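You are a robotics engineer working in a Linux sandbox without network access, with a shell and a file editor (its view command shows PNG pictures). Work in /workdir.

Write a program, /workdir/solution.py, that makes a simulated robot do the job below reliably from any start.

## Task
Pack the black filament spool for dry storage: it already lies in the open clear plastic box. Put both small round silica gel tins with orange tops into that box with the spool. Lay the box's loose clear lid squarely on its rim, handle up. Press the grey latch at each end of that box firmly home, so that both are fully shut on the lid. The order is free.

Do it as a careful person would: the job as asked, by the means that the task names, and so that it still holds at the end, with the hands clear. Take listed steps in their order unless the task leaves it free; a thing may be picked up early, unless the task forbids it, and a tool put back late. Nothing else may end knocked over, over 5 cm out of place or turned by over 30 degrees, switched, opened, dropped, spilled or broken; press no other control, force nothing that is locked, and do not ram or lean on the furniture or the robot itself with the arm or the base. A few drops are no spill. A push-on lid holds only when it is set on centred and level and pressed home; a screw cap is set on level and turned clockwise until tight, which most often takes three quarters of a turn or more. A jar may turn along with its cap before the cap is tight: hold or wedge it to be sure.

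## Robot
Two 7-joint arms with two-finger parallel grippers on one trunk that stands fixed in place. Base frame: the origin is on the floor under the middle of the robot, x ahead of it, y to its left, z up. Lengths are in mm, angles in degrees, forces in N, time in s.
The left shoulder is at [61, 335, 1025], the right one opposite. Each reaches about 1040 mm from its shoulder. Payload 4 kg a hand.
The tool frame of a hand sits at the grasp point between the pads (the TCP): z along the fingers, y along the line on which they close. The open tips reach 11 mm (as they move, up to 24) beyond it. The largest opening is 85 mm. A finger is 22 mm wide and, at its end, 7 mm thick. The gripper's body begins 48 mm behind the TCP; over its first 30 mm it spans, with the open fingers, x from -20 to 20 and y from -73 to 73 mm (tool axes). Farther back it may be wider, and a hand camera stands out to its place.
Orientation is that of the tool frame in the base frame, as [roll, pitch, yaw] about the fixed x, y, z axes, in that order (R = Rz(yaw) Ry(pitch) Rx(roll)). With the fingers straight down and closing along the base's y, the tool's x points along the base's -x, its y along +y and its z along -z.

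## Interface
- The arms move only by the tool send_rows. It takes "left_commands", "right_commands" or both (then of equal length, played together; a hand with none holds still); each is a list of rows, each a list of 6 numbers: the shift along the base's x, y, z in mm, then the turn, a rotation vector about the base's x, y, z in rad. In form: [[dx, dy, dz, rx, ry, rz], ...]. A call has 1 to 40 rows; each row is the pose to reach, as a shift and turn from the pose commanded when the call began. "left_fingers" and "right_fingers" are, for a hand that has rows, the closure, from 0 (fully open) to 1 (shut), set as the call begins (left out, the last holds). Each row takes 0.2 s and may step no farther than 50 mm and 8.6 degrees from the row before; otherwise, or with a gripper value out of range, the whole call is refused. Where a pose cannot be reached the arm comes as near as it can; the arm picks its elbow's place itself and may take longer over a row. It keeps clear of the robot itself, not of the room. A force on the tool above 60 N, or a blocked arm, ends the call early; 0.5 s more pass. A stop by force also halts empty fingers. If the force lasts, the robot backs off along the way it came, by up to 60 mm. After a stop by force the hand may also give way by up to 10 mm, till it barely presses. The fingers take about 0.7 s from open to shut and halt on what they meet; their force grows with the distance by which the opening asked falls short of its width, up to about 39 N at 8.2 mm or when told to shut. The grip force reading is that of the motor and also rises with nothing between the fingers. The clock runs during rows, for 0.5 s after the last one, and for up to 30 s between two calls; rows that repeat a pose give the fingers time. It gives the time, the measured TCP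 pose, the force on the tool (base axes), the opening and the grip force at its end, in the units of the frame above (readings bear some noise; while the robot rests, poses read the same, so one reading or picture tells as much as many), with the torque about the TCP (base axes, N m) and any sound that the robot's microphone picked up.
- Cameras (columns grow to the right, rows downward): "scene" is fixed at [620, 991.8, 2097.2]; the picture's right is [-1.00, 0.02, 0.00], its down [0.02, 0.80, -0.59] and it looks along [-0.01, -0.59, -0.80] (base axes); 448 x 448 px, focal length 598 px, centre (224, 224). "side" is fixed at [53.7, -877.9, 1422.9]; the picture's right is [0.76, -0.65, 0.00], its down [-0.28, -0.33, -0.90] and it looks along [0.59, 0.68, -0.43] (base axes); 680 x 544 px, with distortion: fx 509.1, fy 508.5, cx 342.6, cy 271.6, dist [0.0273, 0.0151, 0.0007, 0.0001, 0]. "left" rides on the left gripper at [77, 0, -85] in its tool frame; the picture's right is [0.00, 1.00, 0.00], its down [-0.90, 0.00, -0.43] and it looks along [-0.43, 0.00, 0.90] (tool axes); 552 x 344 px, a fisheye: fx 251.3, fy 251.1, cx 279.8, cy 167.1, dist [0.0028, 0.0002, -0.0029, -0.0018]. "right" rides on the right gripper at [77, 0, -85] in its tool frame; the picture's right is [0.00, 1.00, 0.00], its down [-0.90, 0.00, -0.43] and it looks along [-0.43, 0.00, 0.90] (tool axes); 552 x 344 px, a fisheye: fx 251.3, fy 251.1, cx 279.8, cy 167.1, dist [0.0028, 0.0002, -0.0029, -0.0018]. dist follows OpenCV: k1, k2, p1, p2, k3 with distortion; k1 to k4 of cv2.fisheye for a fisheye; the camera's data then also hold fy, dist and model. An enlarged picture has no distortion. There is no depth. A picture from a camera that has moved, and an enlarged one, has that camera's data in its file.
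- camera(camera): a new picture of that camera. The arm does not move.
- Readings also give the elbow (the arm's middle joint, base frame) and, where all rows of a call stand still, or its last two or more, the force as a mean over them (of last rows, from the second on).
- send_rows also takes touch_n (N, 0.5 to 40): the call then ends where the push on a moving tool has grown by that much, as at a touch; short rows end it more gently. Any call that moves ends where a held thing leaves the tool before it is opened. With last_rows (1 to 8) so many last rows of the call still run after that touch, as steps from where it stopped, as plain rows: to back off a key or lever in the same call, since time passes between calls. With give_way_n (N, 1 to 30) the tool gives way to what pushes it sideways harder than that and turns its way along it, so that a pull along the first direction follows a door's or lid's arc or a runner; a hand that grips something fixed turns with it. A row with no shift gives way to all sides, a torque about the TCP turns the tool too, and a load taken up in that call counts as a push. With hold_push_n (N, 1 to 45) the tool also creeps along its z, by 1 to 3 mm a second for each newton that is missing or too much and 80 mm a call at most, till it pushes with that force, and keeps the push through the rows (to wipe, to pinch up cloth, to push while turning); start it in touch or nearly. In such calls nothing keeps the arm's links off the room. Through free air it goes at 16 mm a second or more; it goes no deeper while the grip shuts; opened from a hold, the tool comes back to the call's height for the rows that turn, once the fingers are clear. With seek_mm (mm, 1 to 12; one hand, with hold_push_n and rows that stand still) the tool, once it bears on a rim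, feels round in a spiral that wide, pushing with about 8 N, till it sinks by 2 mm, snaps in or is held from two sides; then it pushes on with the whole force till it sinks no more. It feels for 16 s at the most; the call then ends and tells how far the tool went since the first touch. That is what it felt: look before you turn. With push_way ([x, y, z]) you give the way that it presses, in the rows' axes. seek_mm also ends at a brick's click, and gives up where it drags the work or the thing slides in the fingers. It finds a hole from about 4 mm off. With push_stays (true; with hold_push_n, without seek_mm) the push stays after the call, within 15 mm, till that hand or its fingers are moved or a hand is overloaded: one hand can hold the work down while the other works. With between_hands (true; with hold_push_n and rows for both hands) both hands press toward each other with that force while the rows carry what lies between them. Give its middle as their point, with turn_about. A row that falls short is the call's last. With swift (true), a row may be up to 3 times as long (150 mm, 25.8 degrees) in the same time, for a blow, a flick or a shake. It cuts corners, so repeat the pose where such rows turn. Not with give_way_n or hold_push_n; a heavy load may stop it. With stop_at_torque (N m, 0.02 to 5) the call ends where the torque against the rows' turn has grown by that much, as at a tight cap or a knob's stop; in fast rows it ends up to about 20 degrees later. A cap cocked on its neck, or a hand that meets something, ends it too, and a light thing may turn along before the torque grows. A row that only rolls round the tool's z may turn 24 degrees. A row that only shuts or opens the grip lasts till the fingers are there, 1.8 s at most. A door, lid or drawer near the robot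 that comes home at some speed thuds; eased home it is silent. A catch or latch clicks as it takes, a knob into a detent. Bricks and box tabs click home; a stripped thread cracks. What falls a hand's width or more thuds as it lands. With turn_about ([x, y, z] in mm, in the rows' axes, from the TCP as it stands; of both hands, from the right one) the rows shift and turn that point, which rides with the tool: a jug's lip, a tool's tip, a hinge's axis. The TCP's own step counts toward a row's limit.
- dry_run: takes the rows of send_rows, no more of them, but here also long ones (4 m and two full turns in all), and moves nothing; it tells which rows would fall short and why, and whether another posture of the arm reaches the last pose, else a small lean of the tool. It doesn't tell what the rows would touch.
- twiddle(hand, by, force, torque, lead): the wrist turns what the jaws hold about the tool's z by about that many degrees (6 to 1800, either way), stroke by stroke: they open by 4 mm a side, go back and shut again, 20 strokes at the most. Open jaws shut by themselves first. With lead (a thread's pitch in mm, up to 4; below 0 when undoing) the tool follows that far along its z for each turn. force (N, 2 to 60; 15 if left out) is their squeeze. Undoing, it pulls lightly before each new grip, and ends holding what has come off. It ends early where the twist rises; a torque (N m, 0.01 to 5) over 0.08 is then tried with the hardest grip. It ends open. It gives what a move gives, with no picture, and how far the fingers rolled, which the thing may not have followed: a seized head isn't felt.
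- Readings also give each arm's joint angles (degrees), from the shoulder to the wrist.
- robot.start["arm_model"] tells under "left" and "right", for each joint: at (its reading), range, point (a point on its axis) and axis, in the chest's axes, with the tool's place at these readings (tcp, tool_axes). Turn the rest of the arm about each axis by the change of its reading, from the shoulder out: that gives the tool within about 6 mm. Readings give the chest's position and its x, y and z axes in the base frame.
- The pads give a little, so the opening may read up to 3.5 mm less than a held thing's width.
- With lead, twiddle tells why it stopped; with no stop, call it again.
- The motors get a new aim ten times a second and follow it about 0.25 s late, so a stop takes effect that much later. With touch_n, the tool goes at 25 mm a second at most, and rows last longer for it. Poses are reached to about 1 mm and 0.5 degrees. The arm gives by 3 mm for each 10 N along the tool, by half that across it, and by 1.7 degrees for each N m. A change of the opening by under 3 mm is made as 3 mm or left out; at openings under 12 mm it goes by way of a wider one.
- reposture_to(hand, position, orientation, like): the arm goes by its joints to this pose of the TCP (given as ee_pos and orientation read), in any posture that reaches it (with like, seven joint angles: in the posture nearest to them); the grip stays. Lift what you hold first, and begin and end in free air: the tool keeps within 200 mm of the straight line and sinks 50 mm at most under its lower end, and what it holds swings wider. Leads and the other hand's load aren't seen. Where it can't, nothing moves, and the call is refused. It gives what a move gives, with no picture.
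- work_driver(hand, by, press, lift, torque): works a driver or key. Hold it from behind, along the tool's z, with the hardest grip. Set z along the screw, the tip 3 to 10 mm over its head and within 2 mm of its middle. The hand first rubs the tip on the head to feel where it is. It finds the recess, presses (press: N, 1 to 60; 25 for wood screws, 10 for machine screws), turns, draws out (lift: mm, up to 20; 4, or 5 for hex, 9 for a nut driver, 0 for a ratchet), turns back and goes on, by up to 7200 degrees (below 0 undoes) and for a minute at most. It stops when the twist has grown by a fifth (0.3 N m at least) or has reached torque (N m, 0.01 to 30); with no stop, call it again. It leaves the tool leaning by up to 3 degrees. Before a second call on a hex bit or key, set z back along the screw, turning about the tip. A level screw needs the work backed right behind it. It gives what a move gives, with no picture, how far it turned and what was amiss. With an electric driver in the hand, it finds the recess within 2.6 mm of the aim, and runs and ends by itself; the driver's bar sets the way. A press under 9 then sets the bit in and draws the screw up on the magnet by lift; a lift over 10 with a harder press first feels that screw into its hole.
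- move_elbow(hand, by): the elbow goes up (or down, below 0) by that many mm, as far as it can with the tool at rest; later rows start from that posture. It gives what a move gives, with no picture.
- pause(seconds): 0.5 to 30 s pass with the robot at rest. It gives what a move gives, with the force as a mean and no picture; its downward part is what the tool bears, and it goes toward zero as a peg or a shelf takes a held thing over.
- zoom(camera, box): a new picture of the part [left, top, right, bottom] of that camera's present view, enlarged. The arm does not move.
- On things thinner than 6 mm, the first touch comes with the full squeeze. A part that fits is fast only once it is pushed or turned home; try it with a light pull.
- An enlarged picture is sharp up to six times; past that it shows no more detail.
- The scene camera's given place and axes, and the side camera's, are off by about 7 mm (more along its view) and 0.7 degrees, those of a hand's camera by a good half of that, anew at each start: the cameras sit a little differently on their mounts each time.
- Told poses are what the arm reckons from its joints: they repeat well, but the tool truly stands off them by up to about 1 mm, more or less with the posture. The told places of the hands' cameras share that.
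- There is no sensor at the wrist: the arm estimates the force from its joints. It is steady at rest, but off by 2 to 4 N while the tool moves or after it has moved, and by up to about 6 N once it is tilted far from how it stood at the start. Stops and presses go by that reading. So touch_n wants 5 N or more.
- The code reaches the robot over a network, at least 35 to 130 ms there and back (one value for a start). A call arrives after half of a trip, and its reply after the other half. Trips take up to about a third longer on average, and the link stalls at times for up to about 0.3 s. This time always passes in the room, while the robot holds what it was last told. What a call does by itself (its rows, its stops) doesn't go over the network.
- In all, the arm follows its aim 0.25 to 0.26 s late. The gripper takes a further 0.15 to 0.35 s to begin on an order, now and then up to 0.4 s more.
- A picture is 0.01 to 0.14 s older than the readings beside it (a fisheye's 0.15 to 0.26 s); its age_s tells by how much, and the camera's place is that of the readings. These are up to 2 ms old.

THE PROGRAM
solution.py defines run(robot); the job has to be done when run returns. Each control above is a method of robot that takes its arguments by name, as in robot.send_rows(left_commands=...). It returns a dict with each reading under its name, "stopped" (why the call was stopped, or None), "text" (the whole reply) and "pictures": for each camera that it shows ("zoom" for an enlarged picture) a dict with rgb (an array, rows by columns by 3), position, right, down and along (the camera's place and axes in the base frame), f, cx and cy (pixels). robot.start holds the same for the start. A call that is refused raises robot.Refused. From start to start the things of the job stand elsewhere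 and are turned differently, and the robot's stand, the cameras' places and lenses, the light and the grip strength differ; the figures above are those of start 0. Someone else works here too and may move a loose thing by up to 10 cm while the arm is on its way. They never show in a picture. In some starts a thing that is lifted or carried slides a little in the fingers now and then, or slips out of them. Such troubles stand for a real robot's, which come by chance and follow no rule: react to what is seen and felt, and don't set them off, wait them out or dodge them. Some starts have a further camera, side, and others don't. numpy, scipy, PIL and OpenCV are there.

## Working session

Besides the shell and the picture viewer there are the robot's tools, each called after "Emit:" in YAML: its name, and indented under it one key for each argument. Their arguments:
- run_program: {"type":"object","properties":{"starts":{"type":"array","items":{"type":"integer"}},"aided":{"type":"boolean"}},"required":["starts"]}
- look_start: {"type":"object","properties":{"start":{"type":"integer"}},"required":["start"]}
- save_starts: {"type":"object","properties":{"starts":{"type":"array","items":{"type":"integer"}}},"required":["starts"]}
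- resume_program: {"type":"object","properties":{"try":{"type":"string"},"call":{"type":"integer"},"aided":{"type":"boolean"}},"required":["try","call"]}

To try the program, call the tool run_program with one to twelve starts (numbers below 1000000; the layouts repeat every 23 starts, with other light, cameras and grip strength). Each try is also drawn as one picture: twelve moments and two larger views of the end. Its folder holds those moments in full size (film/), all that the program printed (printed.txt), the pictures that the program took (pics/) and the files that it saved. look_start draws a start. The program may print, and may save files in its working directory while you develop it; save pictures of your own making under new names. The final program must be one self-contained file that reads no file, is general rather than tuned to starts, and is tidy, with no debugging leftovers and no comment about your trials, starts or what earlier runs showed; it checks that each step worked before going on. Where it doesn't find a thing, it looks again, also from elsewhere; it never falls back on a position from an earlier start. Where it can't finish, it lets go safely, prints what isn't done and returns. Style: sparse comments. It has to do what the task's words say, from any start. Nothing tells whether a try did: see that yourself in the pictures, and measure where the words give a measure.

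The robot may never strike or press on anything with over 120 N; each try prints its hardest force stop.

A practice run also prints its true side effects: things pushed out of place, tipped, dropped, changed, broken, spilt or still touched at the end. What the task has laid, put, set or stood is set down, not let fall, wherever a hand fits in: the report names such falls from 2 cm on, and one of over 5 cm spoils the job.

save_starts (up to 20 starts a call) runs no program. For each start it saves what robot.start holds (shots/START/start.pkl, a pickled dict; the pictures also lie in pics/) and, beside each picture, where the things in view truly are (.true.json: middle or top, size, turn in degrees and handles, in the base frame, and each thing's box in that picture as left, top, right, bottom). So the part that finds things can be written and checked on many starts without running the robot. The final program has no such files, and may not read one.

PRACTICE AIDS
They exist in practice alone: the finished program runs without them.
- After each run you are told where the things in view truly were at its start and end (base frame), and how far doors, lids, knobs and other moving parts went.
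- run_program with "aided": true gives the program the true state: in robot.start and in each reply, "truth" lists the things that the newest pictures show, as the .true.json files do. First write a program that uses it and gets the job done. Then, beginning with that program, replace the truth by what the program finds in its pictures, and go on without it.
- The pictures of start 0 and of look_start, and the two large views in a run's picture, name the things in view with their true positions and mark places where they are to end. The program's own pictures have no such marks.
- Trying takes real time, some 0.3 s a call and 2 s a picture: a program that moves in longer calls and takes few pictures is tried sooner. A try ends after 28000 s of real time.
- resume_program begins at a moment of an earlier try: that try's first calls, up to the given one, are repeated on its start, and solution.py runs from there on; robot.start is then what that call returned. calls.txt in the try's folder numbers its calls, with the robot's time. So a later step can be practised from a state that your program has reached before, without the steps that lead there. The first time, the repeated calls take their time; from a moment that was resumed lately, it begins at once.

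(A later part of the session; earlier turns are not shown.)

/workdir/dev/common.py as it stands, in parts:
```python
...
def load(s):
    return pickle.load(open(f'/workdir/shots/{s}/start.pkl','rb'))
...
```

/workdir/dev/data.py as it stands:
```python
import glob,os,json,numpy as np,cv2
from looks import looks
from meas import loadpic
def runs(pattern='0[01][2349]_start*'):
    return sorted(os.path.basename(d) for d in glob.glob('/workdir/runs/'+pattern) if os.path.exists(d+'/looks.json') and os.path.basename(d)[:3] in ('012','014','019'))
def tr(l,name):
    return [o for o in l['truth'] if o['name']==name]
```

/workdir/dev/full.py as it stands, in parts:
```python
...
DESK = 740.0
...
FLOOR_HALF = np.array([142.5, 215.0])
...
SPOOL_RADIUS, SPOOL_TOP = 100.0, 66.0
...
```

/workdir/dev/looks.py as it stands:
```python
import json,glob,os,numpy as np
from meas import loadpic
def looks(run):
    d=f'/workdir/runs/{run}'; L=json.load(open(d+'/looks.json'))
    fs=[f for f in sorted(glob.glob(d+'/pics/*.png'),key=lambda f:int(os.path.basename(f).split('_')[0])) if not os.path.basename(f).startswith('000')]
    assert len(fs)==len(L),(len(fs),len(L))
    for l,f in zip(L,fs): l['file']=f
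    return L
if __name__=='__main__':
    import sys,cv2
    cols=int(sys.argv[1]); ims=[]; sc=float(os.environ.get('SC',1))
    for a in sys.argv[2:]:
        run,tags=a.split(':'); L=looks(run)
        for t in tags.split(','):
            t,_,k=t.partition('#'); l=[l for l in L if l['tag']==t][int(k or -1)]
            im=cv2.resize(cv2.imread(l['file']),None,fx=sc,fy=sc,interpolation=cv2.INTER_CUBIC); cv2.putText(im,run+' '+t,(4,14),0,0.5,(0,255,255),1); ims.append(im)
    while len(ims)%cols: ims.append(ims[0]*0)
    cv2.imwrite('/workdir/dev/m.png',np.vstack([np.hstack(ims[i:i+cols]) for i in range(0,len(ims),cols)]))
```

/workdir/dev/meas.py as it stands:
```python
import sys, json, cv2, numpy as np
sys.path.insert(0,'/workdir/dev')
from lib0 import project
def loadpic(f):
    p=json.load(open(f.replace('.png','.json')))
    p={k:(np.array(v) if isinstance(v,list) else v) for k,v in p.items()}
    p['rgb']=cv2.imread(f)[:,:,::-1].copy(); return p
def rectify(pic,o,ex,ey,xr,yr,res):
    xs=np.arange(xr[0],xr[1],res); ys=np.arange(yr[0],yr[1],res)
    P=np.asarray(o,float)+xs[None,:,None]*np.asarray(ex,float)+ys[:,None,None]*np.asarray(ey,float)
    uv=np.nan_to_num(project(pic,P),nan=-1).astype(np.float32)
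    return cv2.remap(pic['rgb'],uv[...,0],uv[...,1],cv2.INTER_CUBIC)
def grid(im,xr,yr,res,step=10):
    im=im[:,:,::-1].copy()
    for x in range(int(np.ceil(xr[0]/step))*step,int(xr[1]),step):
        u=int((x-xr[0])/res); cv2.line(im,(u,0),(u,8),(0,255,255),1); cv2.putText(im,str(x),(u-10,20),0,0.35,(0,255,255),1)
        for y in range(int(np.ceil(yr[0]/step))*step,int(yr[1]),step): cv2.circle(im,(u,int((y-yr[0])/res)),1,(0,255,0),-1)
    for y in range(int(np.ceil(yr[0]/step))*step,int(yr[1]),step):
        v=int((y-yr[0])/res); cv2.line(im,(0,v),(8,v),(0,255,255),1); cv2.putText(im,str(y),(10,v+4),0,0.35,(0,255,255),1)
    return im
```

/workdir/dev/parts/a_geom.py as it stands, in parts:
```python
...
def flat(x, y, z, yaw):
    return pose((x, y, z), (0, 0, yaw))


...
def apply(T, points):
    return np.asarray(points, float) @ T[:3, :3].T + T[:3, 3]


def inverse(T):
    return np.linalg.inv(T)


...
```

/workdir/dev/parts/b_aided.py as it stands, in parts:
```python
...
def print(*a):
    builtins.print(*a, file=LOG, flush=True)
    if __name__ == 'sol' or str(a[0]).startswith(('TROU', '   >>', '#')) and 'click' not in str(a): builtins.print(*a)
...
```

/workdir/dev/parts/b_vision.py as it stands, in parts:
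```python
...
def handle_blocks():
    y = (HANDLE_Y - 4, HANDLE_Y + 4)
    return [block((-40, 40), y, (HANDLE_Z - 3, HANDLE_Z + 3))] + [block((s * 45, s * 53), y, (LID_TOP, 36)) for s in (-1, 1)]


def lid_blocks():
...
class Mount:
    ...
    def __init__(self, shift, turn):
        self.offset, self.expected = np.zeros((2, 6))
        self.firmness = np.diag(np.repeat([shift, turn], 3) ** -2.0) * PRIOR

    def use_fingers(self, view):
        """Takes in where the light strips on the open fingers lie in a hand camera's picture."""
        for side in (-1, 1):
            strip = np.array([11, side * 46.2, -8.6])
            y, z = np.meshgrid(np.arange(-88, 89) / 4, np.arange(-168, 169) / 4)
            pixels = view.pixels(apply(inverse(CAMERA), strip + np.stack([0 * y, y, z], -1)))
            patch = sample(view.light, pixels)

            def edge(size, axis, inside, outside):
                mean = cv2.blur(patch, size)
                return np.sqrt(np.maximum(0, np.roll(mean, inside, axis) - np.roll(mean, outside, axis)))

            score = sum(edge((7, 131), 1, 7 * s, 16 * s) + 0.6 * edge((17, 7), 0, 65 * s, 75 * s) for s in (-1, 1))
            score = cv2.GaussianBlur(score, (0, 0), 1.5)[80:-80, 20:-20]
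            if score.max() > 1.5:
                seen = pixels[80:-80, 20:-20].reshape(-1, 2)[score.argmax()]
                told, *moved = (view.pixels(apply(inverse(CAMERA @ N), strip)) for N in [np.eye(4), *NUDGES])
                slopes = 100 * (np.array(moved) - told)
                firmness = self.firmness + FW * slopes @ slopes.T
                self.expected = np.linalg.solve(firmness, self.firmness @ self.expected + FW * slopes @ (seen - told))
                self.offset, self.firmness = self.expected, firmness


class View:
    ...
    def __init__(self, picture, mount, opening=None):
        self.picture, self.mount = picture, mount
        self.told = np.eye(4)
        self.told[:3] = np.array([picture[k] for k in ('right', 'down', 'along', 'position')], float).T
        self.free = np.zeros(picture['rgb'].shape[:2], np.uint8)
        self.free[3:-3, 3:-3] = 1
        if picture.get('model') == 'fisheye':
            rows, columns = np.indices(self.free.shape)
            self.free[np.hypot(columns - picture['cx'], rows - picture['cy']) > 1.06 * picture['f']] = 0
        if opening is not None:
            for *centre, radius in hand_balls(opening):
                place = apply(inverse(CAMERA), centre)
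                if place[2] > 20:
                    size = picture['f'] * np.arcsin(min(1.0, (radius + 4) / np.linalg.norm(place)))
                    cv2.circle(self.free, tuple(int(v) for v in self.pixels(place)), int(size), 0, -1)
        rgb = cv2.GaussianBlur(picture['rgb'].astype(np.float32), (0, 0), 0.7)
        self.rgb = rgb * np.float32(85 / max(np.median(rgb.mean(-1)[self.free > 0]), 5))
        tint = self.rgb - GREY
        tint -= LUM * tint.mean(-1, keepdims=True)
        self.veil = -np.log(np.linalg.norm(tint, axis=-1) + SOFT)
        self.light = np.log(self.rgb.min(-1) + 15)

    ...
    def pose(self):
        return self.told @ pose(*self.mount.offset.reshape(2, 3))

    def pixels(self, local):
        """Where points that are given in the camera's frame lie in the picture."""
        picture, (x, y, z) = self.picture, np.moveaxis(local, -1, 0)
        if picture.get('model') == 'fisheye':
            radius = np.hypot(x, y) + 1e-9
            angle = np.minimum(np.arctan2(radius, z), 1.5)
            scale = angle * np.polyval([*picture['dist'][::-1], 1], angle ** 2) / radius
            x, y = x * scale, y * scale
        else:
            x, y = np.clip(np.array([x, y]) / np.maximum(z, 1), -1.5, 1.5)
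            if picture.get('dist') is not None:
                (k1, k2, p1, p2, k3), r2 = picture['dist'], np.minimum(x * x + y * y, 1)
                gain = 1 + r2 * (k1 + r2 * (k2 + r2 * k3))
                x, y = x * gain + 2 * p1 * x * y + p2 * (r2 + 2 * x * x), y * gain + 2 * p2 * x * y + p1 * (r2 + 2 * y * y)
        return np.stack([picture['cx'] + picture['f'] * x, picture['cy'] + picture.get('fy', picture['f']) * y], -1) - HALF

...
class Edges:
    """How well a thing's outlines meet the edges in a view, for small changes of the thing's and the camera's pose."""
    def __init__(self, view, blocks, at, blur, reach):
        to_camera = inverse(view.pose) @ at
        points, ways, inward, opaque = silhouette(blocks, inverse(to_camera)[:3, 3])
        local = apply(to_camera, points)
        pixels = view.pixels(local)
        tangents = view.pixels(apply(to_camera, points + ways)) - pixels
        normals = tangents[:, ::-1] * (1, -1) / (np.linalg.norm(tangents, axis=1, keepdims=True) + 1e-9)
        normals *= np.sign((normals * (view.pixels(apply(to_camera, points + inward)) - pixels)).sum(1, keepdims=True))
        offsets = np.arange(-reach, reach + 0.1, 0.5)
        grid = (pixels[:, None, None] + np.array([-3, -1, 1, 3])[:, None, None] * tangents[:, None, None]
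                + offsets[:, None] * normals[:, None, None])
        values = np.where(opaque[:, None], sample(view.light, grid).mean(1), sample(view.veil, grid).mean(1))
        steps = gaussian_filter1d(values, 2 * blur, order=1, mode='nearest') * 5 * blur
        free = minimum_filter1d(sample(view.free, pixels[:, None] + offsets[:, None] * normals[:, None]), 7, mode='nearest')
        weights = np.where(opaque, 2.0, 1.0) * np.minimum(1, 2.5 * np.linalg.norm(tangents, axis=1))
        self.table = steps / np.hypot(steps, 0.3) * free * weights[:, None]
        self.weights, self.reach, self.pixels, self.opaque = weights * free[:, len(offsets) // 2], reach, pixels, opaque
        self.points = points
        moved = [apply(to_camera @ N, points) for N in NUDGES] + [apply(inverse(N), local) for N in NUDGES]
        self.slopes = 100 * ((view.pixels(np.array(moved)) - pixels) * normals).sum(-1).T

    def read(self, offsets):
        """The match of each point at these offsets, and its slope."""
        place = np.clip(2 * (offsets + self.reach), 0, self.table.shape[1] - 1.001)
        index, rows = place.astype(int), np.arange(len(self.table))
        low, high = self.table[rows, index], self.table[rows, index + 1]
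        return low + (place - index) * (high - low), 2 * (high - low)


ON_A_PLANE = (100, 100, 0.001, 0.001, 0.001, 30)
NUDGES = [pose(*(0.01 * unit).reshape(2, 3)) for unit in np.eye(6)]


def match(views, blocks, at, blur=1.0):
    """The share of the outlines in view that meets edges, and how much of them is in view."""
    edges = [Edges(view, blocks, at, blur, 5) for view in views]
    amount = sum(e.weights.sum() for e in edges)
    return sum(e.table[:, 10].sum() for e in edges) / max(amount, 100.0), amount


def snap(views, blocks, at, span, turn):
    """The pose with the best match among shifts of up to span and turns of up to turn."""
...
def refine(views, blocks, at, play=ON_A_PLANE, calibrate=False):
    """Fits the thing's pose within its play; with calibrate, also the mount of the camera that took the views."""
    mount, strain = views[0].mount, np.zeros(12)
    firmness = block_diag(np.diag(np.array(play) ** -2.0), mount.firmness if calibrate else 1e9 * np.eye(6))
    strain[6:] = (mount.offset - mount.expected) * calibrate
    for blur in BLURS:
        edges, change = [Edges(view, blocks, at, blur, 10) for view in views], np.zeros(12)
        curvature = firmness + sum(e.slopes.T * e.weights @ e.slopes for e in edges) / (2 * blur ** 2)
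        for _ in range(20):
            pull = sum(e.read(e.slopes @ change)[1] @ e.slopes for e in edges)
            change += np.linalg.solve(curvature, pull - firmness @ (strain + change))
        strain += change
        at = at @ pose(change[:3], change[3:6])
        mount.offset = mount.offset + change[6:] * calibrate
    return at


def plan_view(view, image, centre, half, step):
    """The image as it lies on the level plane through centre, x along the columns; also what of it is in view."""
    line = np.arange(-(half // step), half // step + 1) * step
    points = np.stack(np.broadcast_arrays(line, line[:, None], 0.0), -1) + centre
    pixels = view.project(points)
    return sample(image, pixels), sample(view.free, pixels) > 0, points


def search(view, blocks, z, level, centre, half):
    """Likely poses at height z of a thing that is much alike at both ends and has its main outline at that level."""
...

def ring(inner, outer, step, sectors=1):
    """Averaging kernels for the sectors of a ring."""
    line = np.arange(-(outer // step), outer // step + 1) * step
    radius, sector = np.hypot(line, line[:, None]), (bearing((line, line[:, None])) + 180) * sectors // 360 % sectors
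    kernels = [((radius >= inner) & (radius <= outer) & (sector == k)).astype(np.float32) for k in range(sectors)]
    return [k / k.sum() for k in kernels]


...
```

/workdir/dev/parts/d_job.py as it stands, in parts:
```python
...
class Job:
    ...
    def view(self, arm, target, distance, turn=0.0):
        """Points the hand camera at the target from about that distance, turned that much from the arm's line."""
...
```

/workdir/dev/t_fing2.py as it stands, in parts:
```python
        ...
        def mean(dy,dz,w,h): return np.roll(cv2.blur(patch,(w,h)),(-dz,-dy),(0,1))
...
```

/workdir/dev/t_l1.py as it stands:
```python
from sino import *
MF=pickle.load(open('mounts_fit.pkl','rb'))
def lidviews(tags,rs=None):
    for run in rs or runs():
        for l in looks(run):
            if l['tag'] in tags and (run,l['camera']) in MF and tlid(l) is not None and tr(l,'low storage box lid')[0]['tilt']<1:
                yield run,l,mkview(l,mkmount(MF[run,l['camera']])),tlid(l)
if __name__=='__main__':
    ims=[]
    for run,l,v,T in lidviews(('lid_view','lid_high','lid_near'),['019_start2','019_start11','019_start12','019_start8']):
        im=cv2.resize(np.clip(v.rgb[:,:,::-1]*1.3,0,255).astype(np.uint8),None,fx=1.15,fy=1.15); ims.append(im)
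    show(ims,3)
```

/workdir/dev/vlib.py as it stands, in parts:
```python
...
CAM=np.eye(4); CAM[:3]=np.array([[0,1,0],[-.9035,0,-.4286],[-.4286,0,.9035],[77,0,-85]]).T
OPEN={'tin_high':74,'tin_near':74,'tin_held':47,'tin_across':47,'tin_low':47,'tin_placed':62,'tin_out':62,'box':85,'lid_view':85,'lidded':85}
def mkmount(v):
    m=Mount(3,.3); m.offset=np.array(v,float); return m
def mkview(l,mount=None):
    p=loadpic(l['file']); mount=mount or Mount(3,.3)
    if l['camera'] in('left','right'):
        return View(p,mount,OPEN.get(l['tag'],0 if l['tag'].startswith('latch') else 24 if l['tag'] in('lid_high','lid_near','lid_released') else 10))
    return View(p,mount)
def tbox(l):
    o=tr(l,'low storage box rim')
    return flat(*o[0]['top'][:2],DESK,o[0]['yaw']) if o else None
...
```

```bash
cd /workdir/dev; cp -r parts parts_aided; python3 - <<'E'
import re
s=open('parts/b_vision.py').read()
s=s.replace("** -2.0) * PRIOR","** -2.0) * 5")
s=s.replace("self.firmness + FW * slopes @ slopes.T","self.firmness + 30 * slopes @ slopes.T").replace("+ FW * slopes @ (seen - told))","+ 30 * slopes @ (seen - told))")
s=s.replace("tint -= LUM *","tint -= 0.2 *").replace("axis=-1) + SOFT)","axis=-1) + 12)").replace(", -1) - HALF",", -1) - 0.5").replace("for blur in BLURS:","for blur in (2.0, 1.2, 0.8):")
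s=s.replace('''ON_A_PLANE = (100, 100, 0.001, 0.001, 0.001, 30)
NUDGES = [pose(*(0.01 * unit).reshape(2, 3)) for unit in np.eye(6)]


''','')
s='''

GREY = np.float32([99.5, 94, 103])
ON_A_PLANE = (100, 100, 0.001, 0.001, 0.001, 30)
NUDGES = [pose(*(0.01 * unit).reshape(2, 3)) for unit in np.eye(6)]


'''+s.lstrip('\n')
s=s.replace('''def match(views, blocks, at, blur=1.0):
    """The share of the outlines in view that meets edges, and how much of them is in view."""
    edges = [Edges(view, blocks, at, blur, 5) for view in views]
    amount = sum(e.weights.sum() for e in edges)
    return sum(e.table[:, 10].sum() for e in edges) / max(amount, 100.0), amount
''','''def match(view, blocks, at, least=100.0):
    """The share of the outlines in view that meets edges; it counts for less where under least of them is in view."""
    edges = Edges(view, blocks, at, 1.0, 5)
    return edges.table[:, 10].sum() / max(edges.weights.sum(), least)
''')
s=s.replace('''        self.weights, self.reach, self.pixels, self.opaque = weights * free[:, len(offsets) // 2], reach, pixels, opaque
        self.points = points
''','''        self.weights, self.reach, self.pixels = weights * free[:, len(offsets) // 2], reach, pixels
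''')
s=s.replace('''def ring(inner''','''def locate(view, blocks, z, level, centre, half, least=100.0):
    """The best of the likely poses, and its match."""
    found = [refine([view], blocks, snap([view], blocks, at, 12, 2)) for at in search(view, blocks, z, level, centre, half)]
    return max(((at, match(view, blocks, at, least)) for at in found), key=lambda f: f[1], default=(None, 0.0))


def ring(inner''')
s=s.rstrip('\n')+'''


def find_spool(view, box):
    """The middle of the darkest disc of the spool's size in the box."""
    plan, free, points = plan_view(view, np.log(view.rgb.max(-1) + 15), apply(box, (0, 0, SPOOL_TOP)), 280, 4.0)
    plan = np.where(free, plan, np.median(plan)).astype(np.float32)
    score = sum(sign * cv2.filter2D(plan, -1, ring(*radii, 4.0)[0]) for sign, radii in ((1, (105, 117)), (-1, (60, 95))))
    fits = np.all(abs(apply(inverse(box), points)[..., :2]) < FLOOR_HALF + 12 - SPOOL_RADIUS, axis=-1)
    return points[fits][score[fits].argmax()]
'''
open('parts/b_vision.py','w').write(s)
v=open('vlib.py').read()
v=re.sub(r"GREY=np.array.*\n","",v); open('vlib.py','w').write(v)
E
cat > t_h1.py <<'E'
from t_l1 import *
for run in runs():
    o=[]
    for l in looks(run):
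        if l['tag']=='box' and tbox(l) is not None and (run,l['camera']) in MF:
            v=mkview(l,mkmount(MF[run,l['camera']])); B=tbox(l); o.append(apply(inverse(B),find_spool(v,B))[:2].round())
    print(run,*o)
hb=handle_blocks()
def sc(v,T):
    e=Edges(v,hb,T,1.0,5); t=e.table; w=max(e.weights.sum(),20)
    e1=Edges(v,hb[:1],T,1.0,5); w1=max(e1.weights.sum(),10)
    return abs(t[:,8:13].sum(0)).max()/w, abs(e1.table[:,7:14].sum(0)).max()/w1, abs(t[:,9:12]).mean(1).sum()/w
R=[]
for run,l,v,T in lidviews(('lid_view','lid_high','lidded')):
    T=T@flat(1.5,-1.5,0,0)
    a,b=sc(v,T),sc(v,T@flat(0,0,0,180)); print(run,l['tag'],np.round(a,2),np.round(b,2)); R.append(np.subtract(a,b))
print(np.sort(R,0)[:5])
E
python3 t_h1.py
```

```text
012_start1 [   8. -100.] [   8. -108.] [   8. -108.] [   4. -100.] [   8. -112.] [   8. -108.]
012_start2 [   8. -100.] [   4. -108.] [   8. -108.] [   0. -100.] [   4. -112.] [   4. -108.]
012_start3 [  12. -100.] [   8. -108.] [  12. -104.] [   4. -100.] [   8. -112.] [   8. -108.]
012_start4 [  11. -107.] [   8. -110.] [  14. -110.]
012_start5 [   8. -100.] [   8. -108.] [   8. -108.] [   0. -100.] [   8. -112.] [   8. -108.]
012_start6 [   8. -100.] [   8. -108.] [   8. -104.] [   4. -100.] [   8. -112.] [   8. -104.]
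014_start10 [   8. -100.] [   8. -108.] [   8. -108.] [   4. -104.] [   8. -112.] [   8. -108.]
014_start11 [  11. -102.] [   8. -105.] [  11. -107.]
014_start12 [   8. -100.] [   8. -108.] [   8. -104.] [   4. -100.] [   8. -112.] [   8. -104.]
014_start13 [   8. -100.] [   8. -108.] [   8. -108.] [   4. -104.] [   8. -116.] [   8. -108.]
014_start14 [  14. -105.] [  11. -107.] [  14. -110.]
014_start7 [   8. -100.] [   8. -112.] [   8. -108.] [   0. -100.] [   8. -112.] [   4. -108.]
014_start8 [   8. -100.] [   4. -108.] [   8. -104.] [   4. -100.] [   8. -112.] [   8. -104.]
014_start9 [   8. -105.] [   8. -110.] [  11. -107.]
019_start11 [  11. -102.] [   8. -105.] [  11. -107.]
019_start12 [   8. -100.] [   8. -108.] [   8. -104.] [   4. -100.] [   8. -112.] [   8. -104.]
019_start14 [  14. -105.] [  11. -107.] [  17. -107.]
019_start2 [   8. -100.] [   4. -108.] [   8. -108.] [   0. -100.] [   4. -112.] [   4. -108.]
019_start8 [   8. -100.] [   4. -108.] [   8. -104.] [   4. -100.] [   8. -112.] [   8. -108.]
019_start9 [   8. -105.] [   8. -110.] [  11. -107.]
012_start1 lid_view [0.65 0.66 0.59] [0.1  0.12 0.11]
012_start1 lid_view [0.7  0.72 0.66] [0.12 0.14 0.12]
012_start1 lid_high [0. 0. 0.] [0.04 0.04 0.07]
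012_start1 lidded [0.36 0.34 0.47] [0.04 0.11 0.1 ]
012_start2 lid_view [0.77 0.82 0.76] [0.1  0.12 0.09]
012_start2 lid_view [0.81 0.87 0.81] [0.07 0.09 0.08]
012_start2 lid_high [0. 0. 0.] [0.1  0.14 0.11]
012_start2 lid_view [0.74 0.82 0.73] [0.04 0.05 0.07]
012_start2 lid_view [0.82 0.89 0.84] [0.12 0.15 0.16]
012_start2 lid_high [0. 0. 0.] [0.06 0.06 0.13]
012_start3 lid_view [0.55 0.53 0.51] [0.01 0.02 0.16]
012_start3 lid_view [0.67 0.69 0.61] [0.   0.01 0.15]
012_start3 lid_high [0. 0. 0.] [0.02 0.05 0.08]
012_start3 lidded [0.3  0.34 0.45] [0.08 0.12 0.12]
012_start4 lid_view [0.56 0.57 0.51] [0.04 0.04 0.06]
012_start4 lid_view [0.69 0.68 0.64] [0.15 0.22 0.19]
012_start4 lid_high [0.02 0.   0.01] [0.03 0.03 0.1 ]
012_start4 lidded [0.56 0.65 0.71] [0.03 0.04 0.17]
012_start5 lid_view [0.72 0.76 0.72] [0.11 0.14 0.1 ]
012_start5 lid_view [0.77 0.82 0.75] [0.08 0.1  0.09]
012_start5 lid_high [0. 0. 0.] [0.02 0.06 0.14]
012_start5 lidded [0.44 0.47 0.56] [0.11 0.18 0.17]
012_start6 lid_view [0.72 0.75 0.68] [0.1  0.12 0.18]
012_start6 lid_view [0.77 0.81 0.75] [0.14 0.16 0.15]
012_start6 lid_high [0. 0. 0.] [0.05 0.08 0.09]
012_start6 lidded [0.3  0.23 0.39] [0.15 0.18 0.21]
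014_start10 lid_view [0.65 0.67 0.58] [0.08 0.09 0.11]
014_start10 lid_view [0.73 0.73 0.59] [0.02 0.02 0.06]
014_start10 lid_high [0. 0. 0.] [0.02 0.03 0.12]
014_start10 lidded [0.68 0.66 0.63] [0.09 0.14 0.12]
014_start11 lid_view [0.22 0.26 0.23] [0.04 0.05 0.04]
014_start11 lid_view [0.56 0.58 0.5 ] [0.17 0.21 0.19]
014_start11 lid_high [0. 0. 0.] [0.08 0.07 0.08]
014_start12 lid_view [0.71 0.77 0.69] [0.13 0.16 0.16]
014_start12 lid_view [0.79 0.85 0.79] [0.11 0.14 0.1 ]
014_start12 lid_high [0. 0. 0.] [0.1  0.12 0.08]
014_start12 lid_view [0.71 0.73 0.67] [0.04 0.06 0.07]
014_start12 lid_view [0.68 0.68 0.66] [0.01 0.01 0.08]
014_start12 lid_high [0. 0. 0.] [0.01 0.03 0.05]
014_start12 lid_view [0.3  0.31 0.3 ] [0.01 0.01 0.14]
014_start12 lid_view [0.59 0.65 0.58] [0.01 0.01 0.1 ]
014_start12 lid_high [0. 0. 0.] [0.02 0.04 0.07]
014_start12 lid_view [0.05 0.   0.03] [0.01 0.01 0.08]
014_start12 lid_view [0.46 0.54 0.42] [0.01 0.01 0.08]
014_start12 lid_high [0.41 0.44 0.3 ] [0.04 0.04 0.06]
014_start13 lid_view [0.63 0.7  0.62] [0.02 0.02 0.09]
014_start13 lid_view [0.56 0.62 0.56] [0.08 0.1  0.1 ]
014_start13 lid_high [0.07 0.11 0.08] [0. 0. 0.]
014_start13 lidded [0.56 0.58 0.58] [0.01 0.02 0.06]
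014_start14 lid_view [0.27 0.34 0.32] [0.04 0.05 0.08]
014_start14 lid_view [0.33 0.4  0.43] [0.23 0.31 0.26]
014_start14 lid_high [0. 0. 0.] [0.01 0.08 0.13]
014_start14 lid_view [0.38 0.42 0.33] [0.03 0.04 0.05]
014_start14 lid_view [0.48 0.49 0.43] [0.15 0.17 0.15]
014_start14 lid_high [0.03 0.02 0.02] [0.05 0.05 0.12]
014_start14 lidded [0.6  0.75 0.62] [0.01 0.03 0.12]
014_start7 lid_view [0.72 0.76 0.71] [0.09 0.11 0.09]
014_start7 lid_view [0.77 0.82 0.76] [0.08 0.1  0.08]
014_start7 lid_high [0. 0. 0.] [0.04 0.05 0.05]
014_start7 lidded [0.38 0.39 0.41] [0.08 0.1  0.14]
014_start8 lid_view [0.72 0.75 0.66] [0.05 0.06 0.18]
014_start8 lid_view [0.77 0.82 0.75] [0.07 0.09 0.14]
014_start8 lid_high [0. 0. 0.] [0.07 0.09 0.07]
014_start9 lid_view [0.62 0.63 0.6 ] [0.04 0.05 0.04]
014_start9 lid_view [0.73 0.74 0.71] [0.15 0.21 0.2 ]
014_start9 lid_high [0. 0. 0.] [0.03 0.03 0.04]
014_start9 lid_view [0.65 0.66 0.6 ] [0.05 0.05 0.06]
014_start9 lid_view [0.51 0.52 0.49] [0.02 0.01 0.07]
014_start9 lid_view [0.43 0.47 0.42] [0.01 0.01 0.05]
014_start9 lid_view [0.51 0.53 0.5 ] [0.03 0.02 0.06]
014_start9 lid_view [0.44 0.48 0.42] [0.02 0.02 0.05]
014_start9 lid_view [0.49 0.51 0.48] [0.02 0.01 0.06]
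014_start9 lid_view [0.44 0.48 0.43] [0.01 0.02 0.04]
014_start9 lid_view [0.47 0.49 0.46] [0.03 0.02 0.07]
019_start11 lid_view [0.37 0.4  0.33] [0.04 0.05 0.05]
019_start11 lid_high [0.27 0.33 0.23] [0.02 0.04 0.07]
019_start11 lidded [0.33 0.34 0.32] [0.12 0.17 0.26]
019_start12 lid_view [0.66 0.7  0.6 ] [0.13 0.15 0.16]
019_start12 lid_high [0.37 0.39 0.4 ] [0.03 0.04 0.06]
019_start12 lidded [0.3  0.29 0.39] [0.11 0.15 0.18]
019_start14 lid_view [0.2  0.32 0.34] [0.04 0.06 0.07]
019_start14 lid_high [0.26 0.4  0.31] [0.07 0.1  0.1 ]
019_start14 lidded [0.5  0.6  0.63] [0.01 0.01 0.13]
019_start2 lid_view [0.74 0.8  0.74] [0.08 0.1  0.09]
019_start2 lid_high [0.33 0.46 0.44] [0.02 0.03 0.05]
019_start2 lidded [0.32 0.34 0.53] [0.02 0.06 0.1 ]
019_start8 lid_view [0.71 0.72 0.63] [0.07 0.08 0.17]
019_start8 lid_high [0.61 0.65 0.6 ] [0.11 0.16 0.1 ]
019_start8 lidded [0.39 0.37 0.47] [0.08 0.13 0.13]
019_start9 lid_view [0.63 0.65 0.62] [0.02 0.03 0.03]
019_start9 lid_high [0.54 0.57 0.5 ] [0.03 0.03 0.07]
019_start9 lidded [0.39 0.51 0.65] [0.03 0.02 0.11]
[[-0.1  -0.14 -0.14]
 [-0.1  -0.12 -0.13]
 [-0.08 -0.09 -0.13]
 [-0.07 -0.08 -0.12]
 [-0.06 -0.08 -0.11]]
```

```bash
cd /workdir/dev; cat > t_h2.py <<'E'
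from t_l1 import *
hb=handle_blocks(); bl=lid_blocks()
def sc(v,T,blur=1.0):
    e=Edges(v,hb,T,blur,5); t=e.table; w=max(e.weights.sum(),20)
    return abs(t[:,9:12]).mean(1).sum()/w
for run,l,v,T in lidviews(('lid_near',),[r for r in runs() if r[:3]=='019']):
    a=refine([v],bl,T)
    print(run,'fit',err(a,T),round(match(v,bl,a),2),round(match(v,bl,T),2),'handle',round(sc(v,T),2),round(sc(v,a),2))
    o=[]
    for d in ((15,0),(-15,0),(0,15),(0,-15),(40,0),(-40,0),(0,40),(0,-40),(30,30)):
        U=T@flat(*d,0,0); o.append((round(match(v,bl,U),2),round(sc(v,U),2)))
    print('   ',o)
    b,s=locate(v,bl[3:],DESK,DESK+18,T[:2,3],130,250); print('   locate',err(b,T),s,match(v,bl[3:],refine([v],bl[3:],T),250))
for run,l,v,T in lidviews(('lid_high',),[r for r in runs() if r[:3]=='019']):
    b,s=locate(v,bl[3:],DESK,DESK+18,T[:2,3]+(30,40),130,450); print(run,'high locate',err(b,T),round(s,2),round(match(v,bl[3:],refine([v],bl[3:],T),450),2))
E
python3 t_h2.py; grep -h settle ../runs/019*/log.txt; SC=1.15 python3 looks.py 3 019_start2:lid_high,lid_near,lid_above 019_start11:lid_high,lid_near,lid_above
```

```text
019_start11 fit [10.65  4.89  1.93] 0.4 0.27 handle 0.27 0.36
    [(0.26, 0.24), (0.18, 0.24), (0.32, 0.15), (-0.08, 0.08), (0.14, 0.2), (0.18, 0.15), (0.2, 0.08), (-0.03, 0.05), (0.24, 0.07)]
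   locate [  11.45   16.88 -177.87] 0.42879916431002507 0.40080552059338787
019_start12 fit [ 8.16 -1.2  -0.21] 0.42 0.35 handle 0.31 0.32
    [(0.26, 0.26), (0.23, 0.28), (0.31, 0.32), (0.04, 0.1), (0.17, 0.28), (0.23, 0.16), (0.15, 0.07), (-0.02, 0.1), (0.13, 0.09)]
   locate [   8.24   16.98 -178.27] 0.3867915295789841 0.42199918941801506
019_start14 fit [8.12 6.12 1.51] 0.34 0.04 handle 0.23 0.48
    [(0.15, 0.16), (-0.0, 0.2), (0.25, 0.2), (-0.2, 0.09), (-0.04, 0.12), (0.03, 0.16), (0.23, 0.11), (-0.09, 0.09), (0.25, 0.11)]
   locate [  16.04   31.35 -179.54] 0.5035201336652606 0.3592251057472968
019_start2 fit [9.4  1.84 1.84] 0.39 0.36 handle 0.37 0.34
    [(0.3, 0.33), (0.26, 0.33), (0.19, 0.34), (0.22, 0.28), (0.19, 0.21), (0.28, 0.22), (0.07, 0.11), (-0.05, 0.09), (0.0, 0.09)]
   locate [   8.98    2.07 -178.28] 0.3939950410428472 0.3994205602376179
019_start8 fit [ 3.36 -0.43  0.73] 0.57 0.57 handle 0.51 0.48
    [(0.36, 0.42), (0.4, 0.45), (0.26, 0.38), (0.3, 0.26), (0.35, 0.23), (0.35, 0.28), (-0.09, 0.07), (-0.06, 0.06), (-0.33, 0.05)]
   locate [   4.67   -0.42 -179.34] 0.5811881250126174 0.5767999917414453
019_start9 fit [3.5  2.75 1.6 ] 0.5 0.43 handle 0.4 0.45
    [(0.33, 0.35), (0.28, 0.32), (0.38, 0.16), (0.08, 0.14), (0.21, 0.24), (0.27, 0.19), (0.21, 0.09), (0.0, 0.05), (0.14, 0.09)]
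   locate [   3.27   10.7  -179.08] 0.476065927483237 0.506418515164376
019_start11 high locate [  -2.53    3.84 -179.71] 0.26 0.26
019_start12 high locate [   0.83    1.59 -179.85] 0.38 0.38
019_start14 high locate [  2.04   3.01 179.95] 0.37 0.37
019_start2 high locate [  1.45  -1.   179.81] 0.29 0.29
019_start8 high locate [  -0.38    0.54 -179.57] 0.49 0.48
019_start9 high locate [   0.34   -0.89 -179.95] 0.41 0.41
  settle [ 0.7  0.2 -0.2] [0.1  0.12 0.14]
  settle [-0.5 -0.5  0.9] [-0.02 -0.13 -0.41]
  settle [ 0.2  0.  -0.6] [ 0.26 -0.04  0.07]
  settle [-0.1  0.2  0.1] [ 0.11 -0.08  0.14]
  settle [0.  0.1 0.2] [ 0.11 -0.08  0.14]
  settle [-0.2 -0.2 -1. ] [ 0.29  0.06 -0.23]
  settle [-0.2 -0.1 -0.3] [0.16 0.24 0.37]
  settle [0.7 0.2 1. ] [-0.05 -0.04 -0.11]
  settle [-0.7 -0.3  0.2] [-0.14 -0.07 -0.13]
  settle [-0.1  0.1 -0.2] [-0.02  0.1   0.09]
  settle [ 0.3  0.1 -0.6] [-0.23  0.06 -0.31]
  settle [0.1 0.3 0.6] [ 0.05 -0.02  0.19]
  settle [ 0.   0.5 -0.1] [ 0.05 -0.02  0.19]
  settle [ 0.5 -0.9  0.8] [ 0.11 -0.2  -0.08]
  settle [ 0.1  1.2 -0.2] [-0.24  0.22  0.27]
  settle [ 0.2 -0.3 -0.1] [-0.14  0.25 -0.21]
```

View /workdir/dev/m.png

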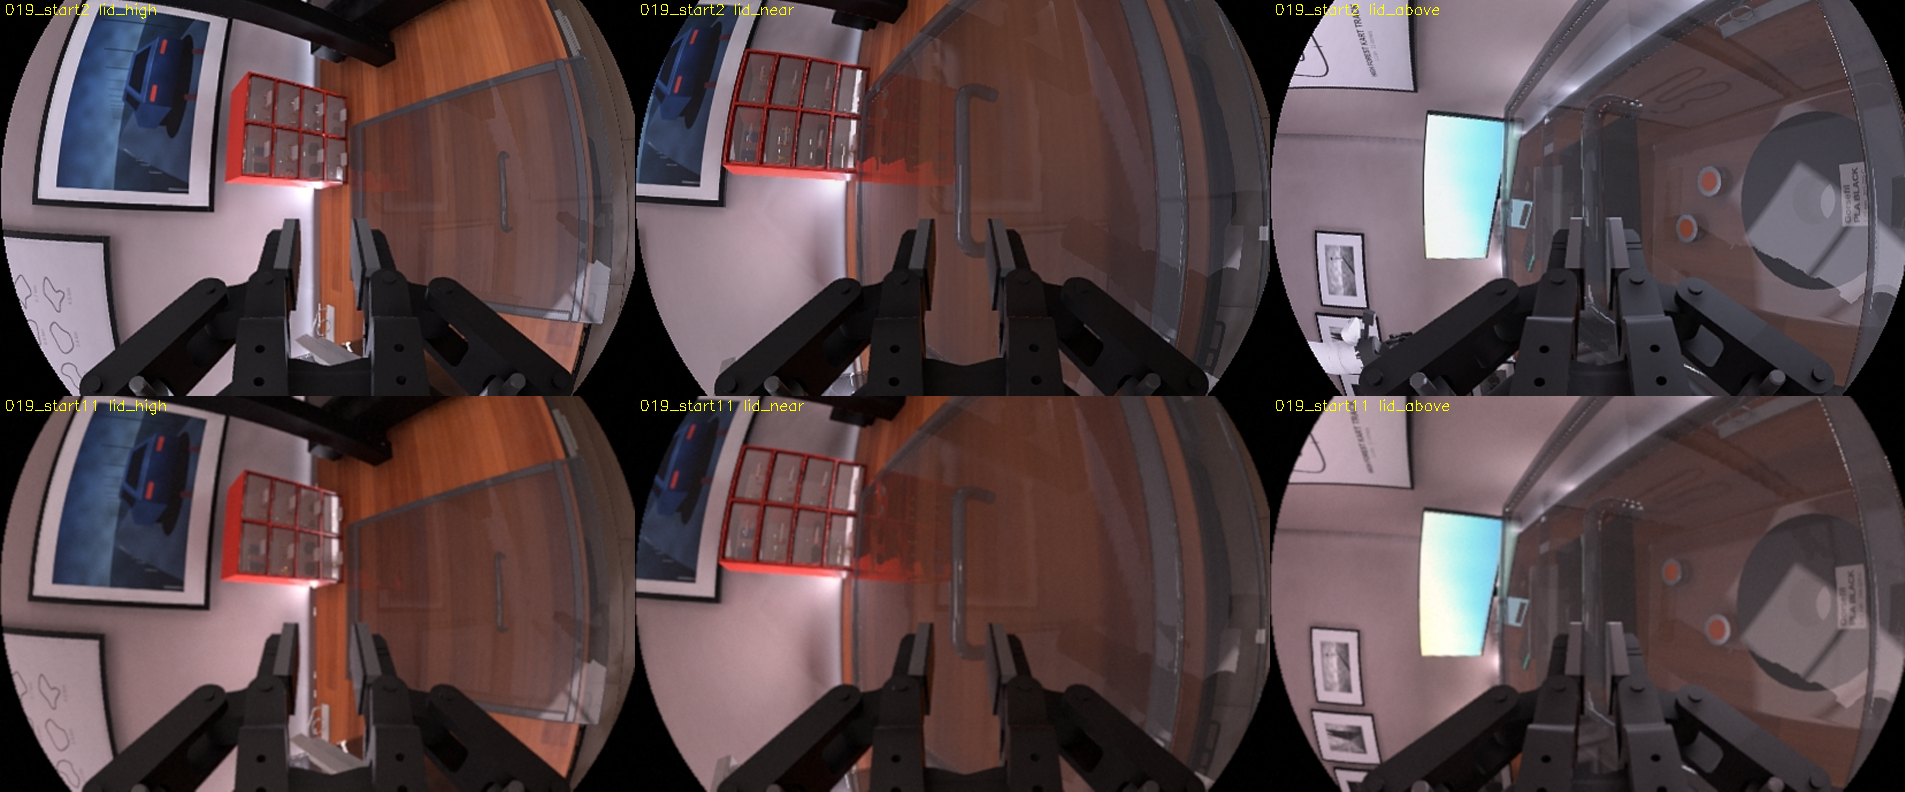

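```bash
cd /workdir; cut -c1-250 runs/014_start13/log.txt | sed 's/box \[.*\] 0.0 lid/lid/' | head -36; for d in runs/01[249]_*; do python3 - $d <<'E'
import json,sys,os
f=sys.argv[1]+'/looks.json'
if os.path.exists(f):
    L=json.load(open(f)); last={}
    for l in L:
        for o in l['truth']:
            n=o['name']
            if n in('low storage box lid','low storage box rim') :
                c=o.get('centre') or o.get('top')
                if n in last and l['tag'] in('box','tin_high','tin_near','tin_held','tin_across','lid_view','lid_high','lid_near','lid_gripped') and max(abs(a-b) for a,b in zip(c,last[n]))>6 : print(sys.argv[1],l['tag'],n,last[n],c)
                last[n]=c
E
done
```

```text
view left [ 680.  271. 1176.] 20.77190947790033 True [ -0.9  31.9  25.4  55.3 -54.1  88.5  80.4]
look box left lid [720.0, -330.0, 765.0] 83.0 0 tins [[530.0, 500.0, 751.0], [530.0, 430.0, 751.0]] {-1: 70.0, 1: 70.0}
view left [ 608.   68. 1231.] 8.0 False [ 71.4  41.1  77.7  47.2 -14.3  85.1 -44. ]
look box left lid [720.0, -330.0, 765.0] 83.0 0 tins [[530.0, 500.0, 751.0], [530.0, 430.0, 751.0]] {-1: 70.0, 1: 70.0}
view left [ 645.  178. 1259.] 4.0 False [ 39.9  26.1  55.   47.8 -31.7  86.2  15.5]
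look box left lid [720.0, -330.0, 765.0] 83.0 0 tins [[530.0, 500.0, 751.0], [530.0, 430.0, 751.0]] {-1: 70.0, 1: 70.0}
tin route left 7.966548425853274 None [([528.0, 496.0, 768.0], 60, 20), ([747.0, 297.0, 772.0], 45, 20)]
look tin_high left lid [720.0, -330.0, 765.0] 83.0 0 tins [[530.0, 500.0, 751.0], [530.0, 430.0, 751.0]] {-1: 70.0, 1: 70.0}
look tin_near left lid [720.0, -330.0, 765.0] 83.0 0 tins [[530.0, 500.0, 751.0], [530.0, 430.0, 751.0]] {-1: 70.0, 1: 70.0}
grip 48.1 [527.9 496.7 768.3] [-0.48 -0.26  1.06]
look tin_held left lid [720.0, -330.0, 765.0] 83.0 0 tins [[529.0, 500.0, 765.0], [530.0, 430.0, 751.0]] {-1: 70.0, 1: 70.0}
look tin_across left lid [720.0, -330.0, 765.0] 83.0 0 tins [[678.0, 230.0, 1033.0], [530.0, 430.0, 751.0]] {-1: 70.0, 1: 70.0}
across 48.1
look tin_low left lid [720.0, -330.0, 765.0] 83.0 0 tins [[743.0, 294.0, 780.0], [530.0, 430.0, 751.0]] {-1: 70.0, 1: 70.0}
placed 48.1 [747.4 297.2 772.3] [-0.7  0.8  1.9]
look tin_placed left lid [720.0, -330.0, 765.0] 83.0 0 tins [[750.0, 301.0, 755.0], [530.0, 430.0, 751.0]] {-1: 70.0, 1: 70.0}
look tin_out left lid [720.0, -330.0, 765.0] 83.0 0 tins [[750.0, 301.0, 755.0], [530.0, 430.0, 751.0]] {-1: 70.0, 1: 70.0}
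tin route left 7.844411909023676 None [([526.0, 428.0, 768.0], 30, 20), ([748.0, 204.0, 772.0], -60, 20)]
look tin_high left lid [720.0, -330.0, 765.0] 83.0 0 tins [[750.0, 301.0, 755.0], [530.0, 430.0, 751.0]] {-1: 70.0, 1: 70.0}
look tin_near left lid [720.0, -330.0, 765.0] 83.0 0 tins [[750.0, 301.0, 755.0], [530.0, 430.0, 751.0]] {-1: 70.0, 1: 70.0}
   >> 68.0 ["stopped in row 9 (left hand): the force on the tool changed by as much as was asked; the
grip 0.0 [529.7 425.6 780.5] [-2.53 -0.41  9.37]
TROUBLE missed the tin
tin route left 7.700441982454176 None [([526.0, 429.0, 768.0], 7, 20), ([748.0, 204.0, 772.0], -60, 20)]
look tin_high left lid [720.0, -330.0, 765.0] 83.0 0 tins [[750.0, 301.0, 755.0], [567.0, 380.0, 751.0]] {-1: 70.0, 1: 70.0}
TROUBLE the tin was moved
tin route left 31.87564324144824 None [([560.0, 384.0, 767.0], -30, 40), ([798.0, 226.0, 777.0], -30, 30)]
look tin_high left lid [720.0, -330.0, 765.0] 83.0 0 tins [[750.0, 301.0, 755.0], [567.0, 380.0, 751.0]] {-1: 70.0, 1: 70.0}
look tin_near left lid [720.0, -330.0, 765.0] 83.0 0 tins [[750.0, 301.0, 755.0], [567.0, 380.0, 751.0]] {-1: 70.0, 1: 70.0}
grip 46.6 [559.8 384.4 766.1] [-1.15  2.06  0.14]
look tin_held left lid [720.0, -330.0, 765.0] 83.0 0 tins [[750.0, 301.0, 755.0], [557.0, 386.0, 765.0]] {-1: 70.0, 1: 70.0}
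look tin_across left lid [720.0, -330.0, 765.0] 83.0 0 tins [[750.0, 301.0, 755.0], [666.0, 302.0, 1031.0]] {-1: 70.0, 1: 70.0}
across 46.6
look tin_low left lid [720.0, -330.0, 765.0] 83.0 0 tins [[750.0, 301.0, 755.0], [790.0, 231.0, 783.0]] {-1: 70.0, 1: 70.0}
placed 46.6 [797.3 226.8 775.4] [-0.2  0.5  0.5]
look tin_placed left lid [720.0, -330.0, 765.0] 83.0 0 tins [[750.0, 301.0, 755.0], [801.0, 224.0, 755.0]] {-1: 70.0, 1: 70.0}
runs/012_start2 lid_view low storage box lid [730.0, -400.0, 785.0] [700.0, -416.0, 765.0]
runs/014_start12 lid_view low storage box lid [677.0, -247.0, 982.0] [802.0, -355.0, 765.0]
runs/014_start12 lid_view low storage box lid [742.0, -438.0, 981.0] [709.0, -441.0, 765.0]
runs/014_start12 lid_view low storage box rim [750.0, 103.0, 980.0] [757.0, 141.0, 980.0]
runs/014_start12 lid_view low storage box lid [708.0, -441.0, 783.0] [555.0, -467.0, 765.0]
runs/014_start14 lid_view low storage box lid [832.0, 198.0, 777.0] [822.0, 183.0, 765.0]
runs/014_start9 lid_view low storage box lid [774.0, 131.0, 979.0] [848.0, 288.0, 765.0]
```

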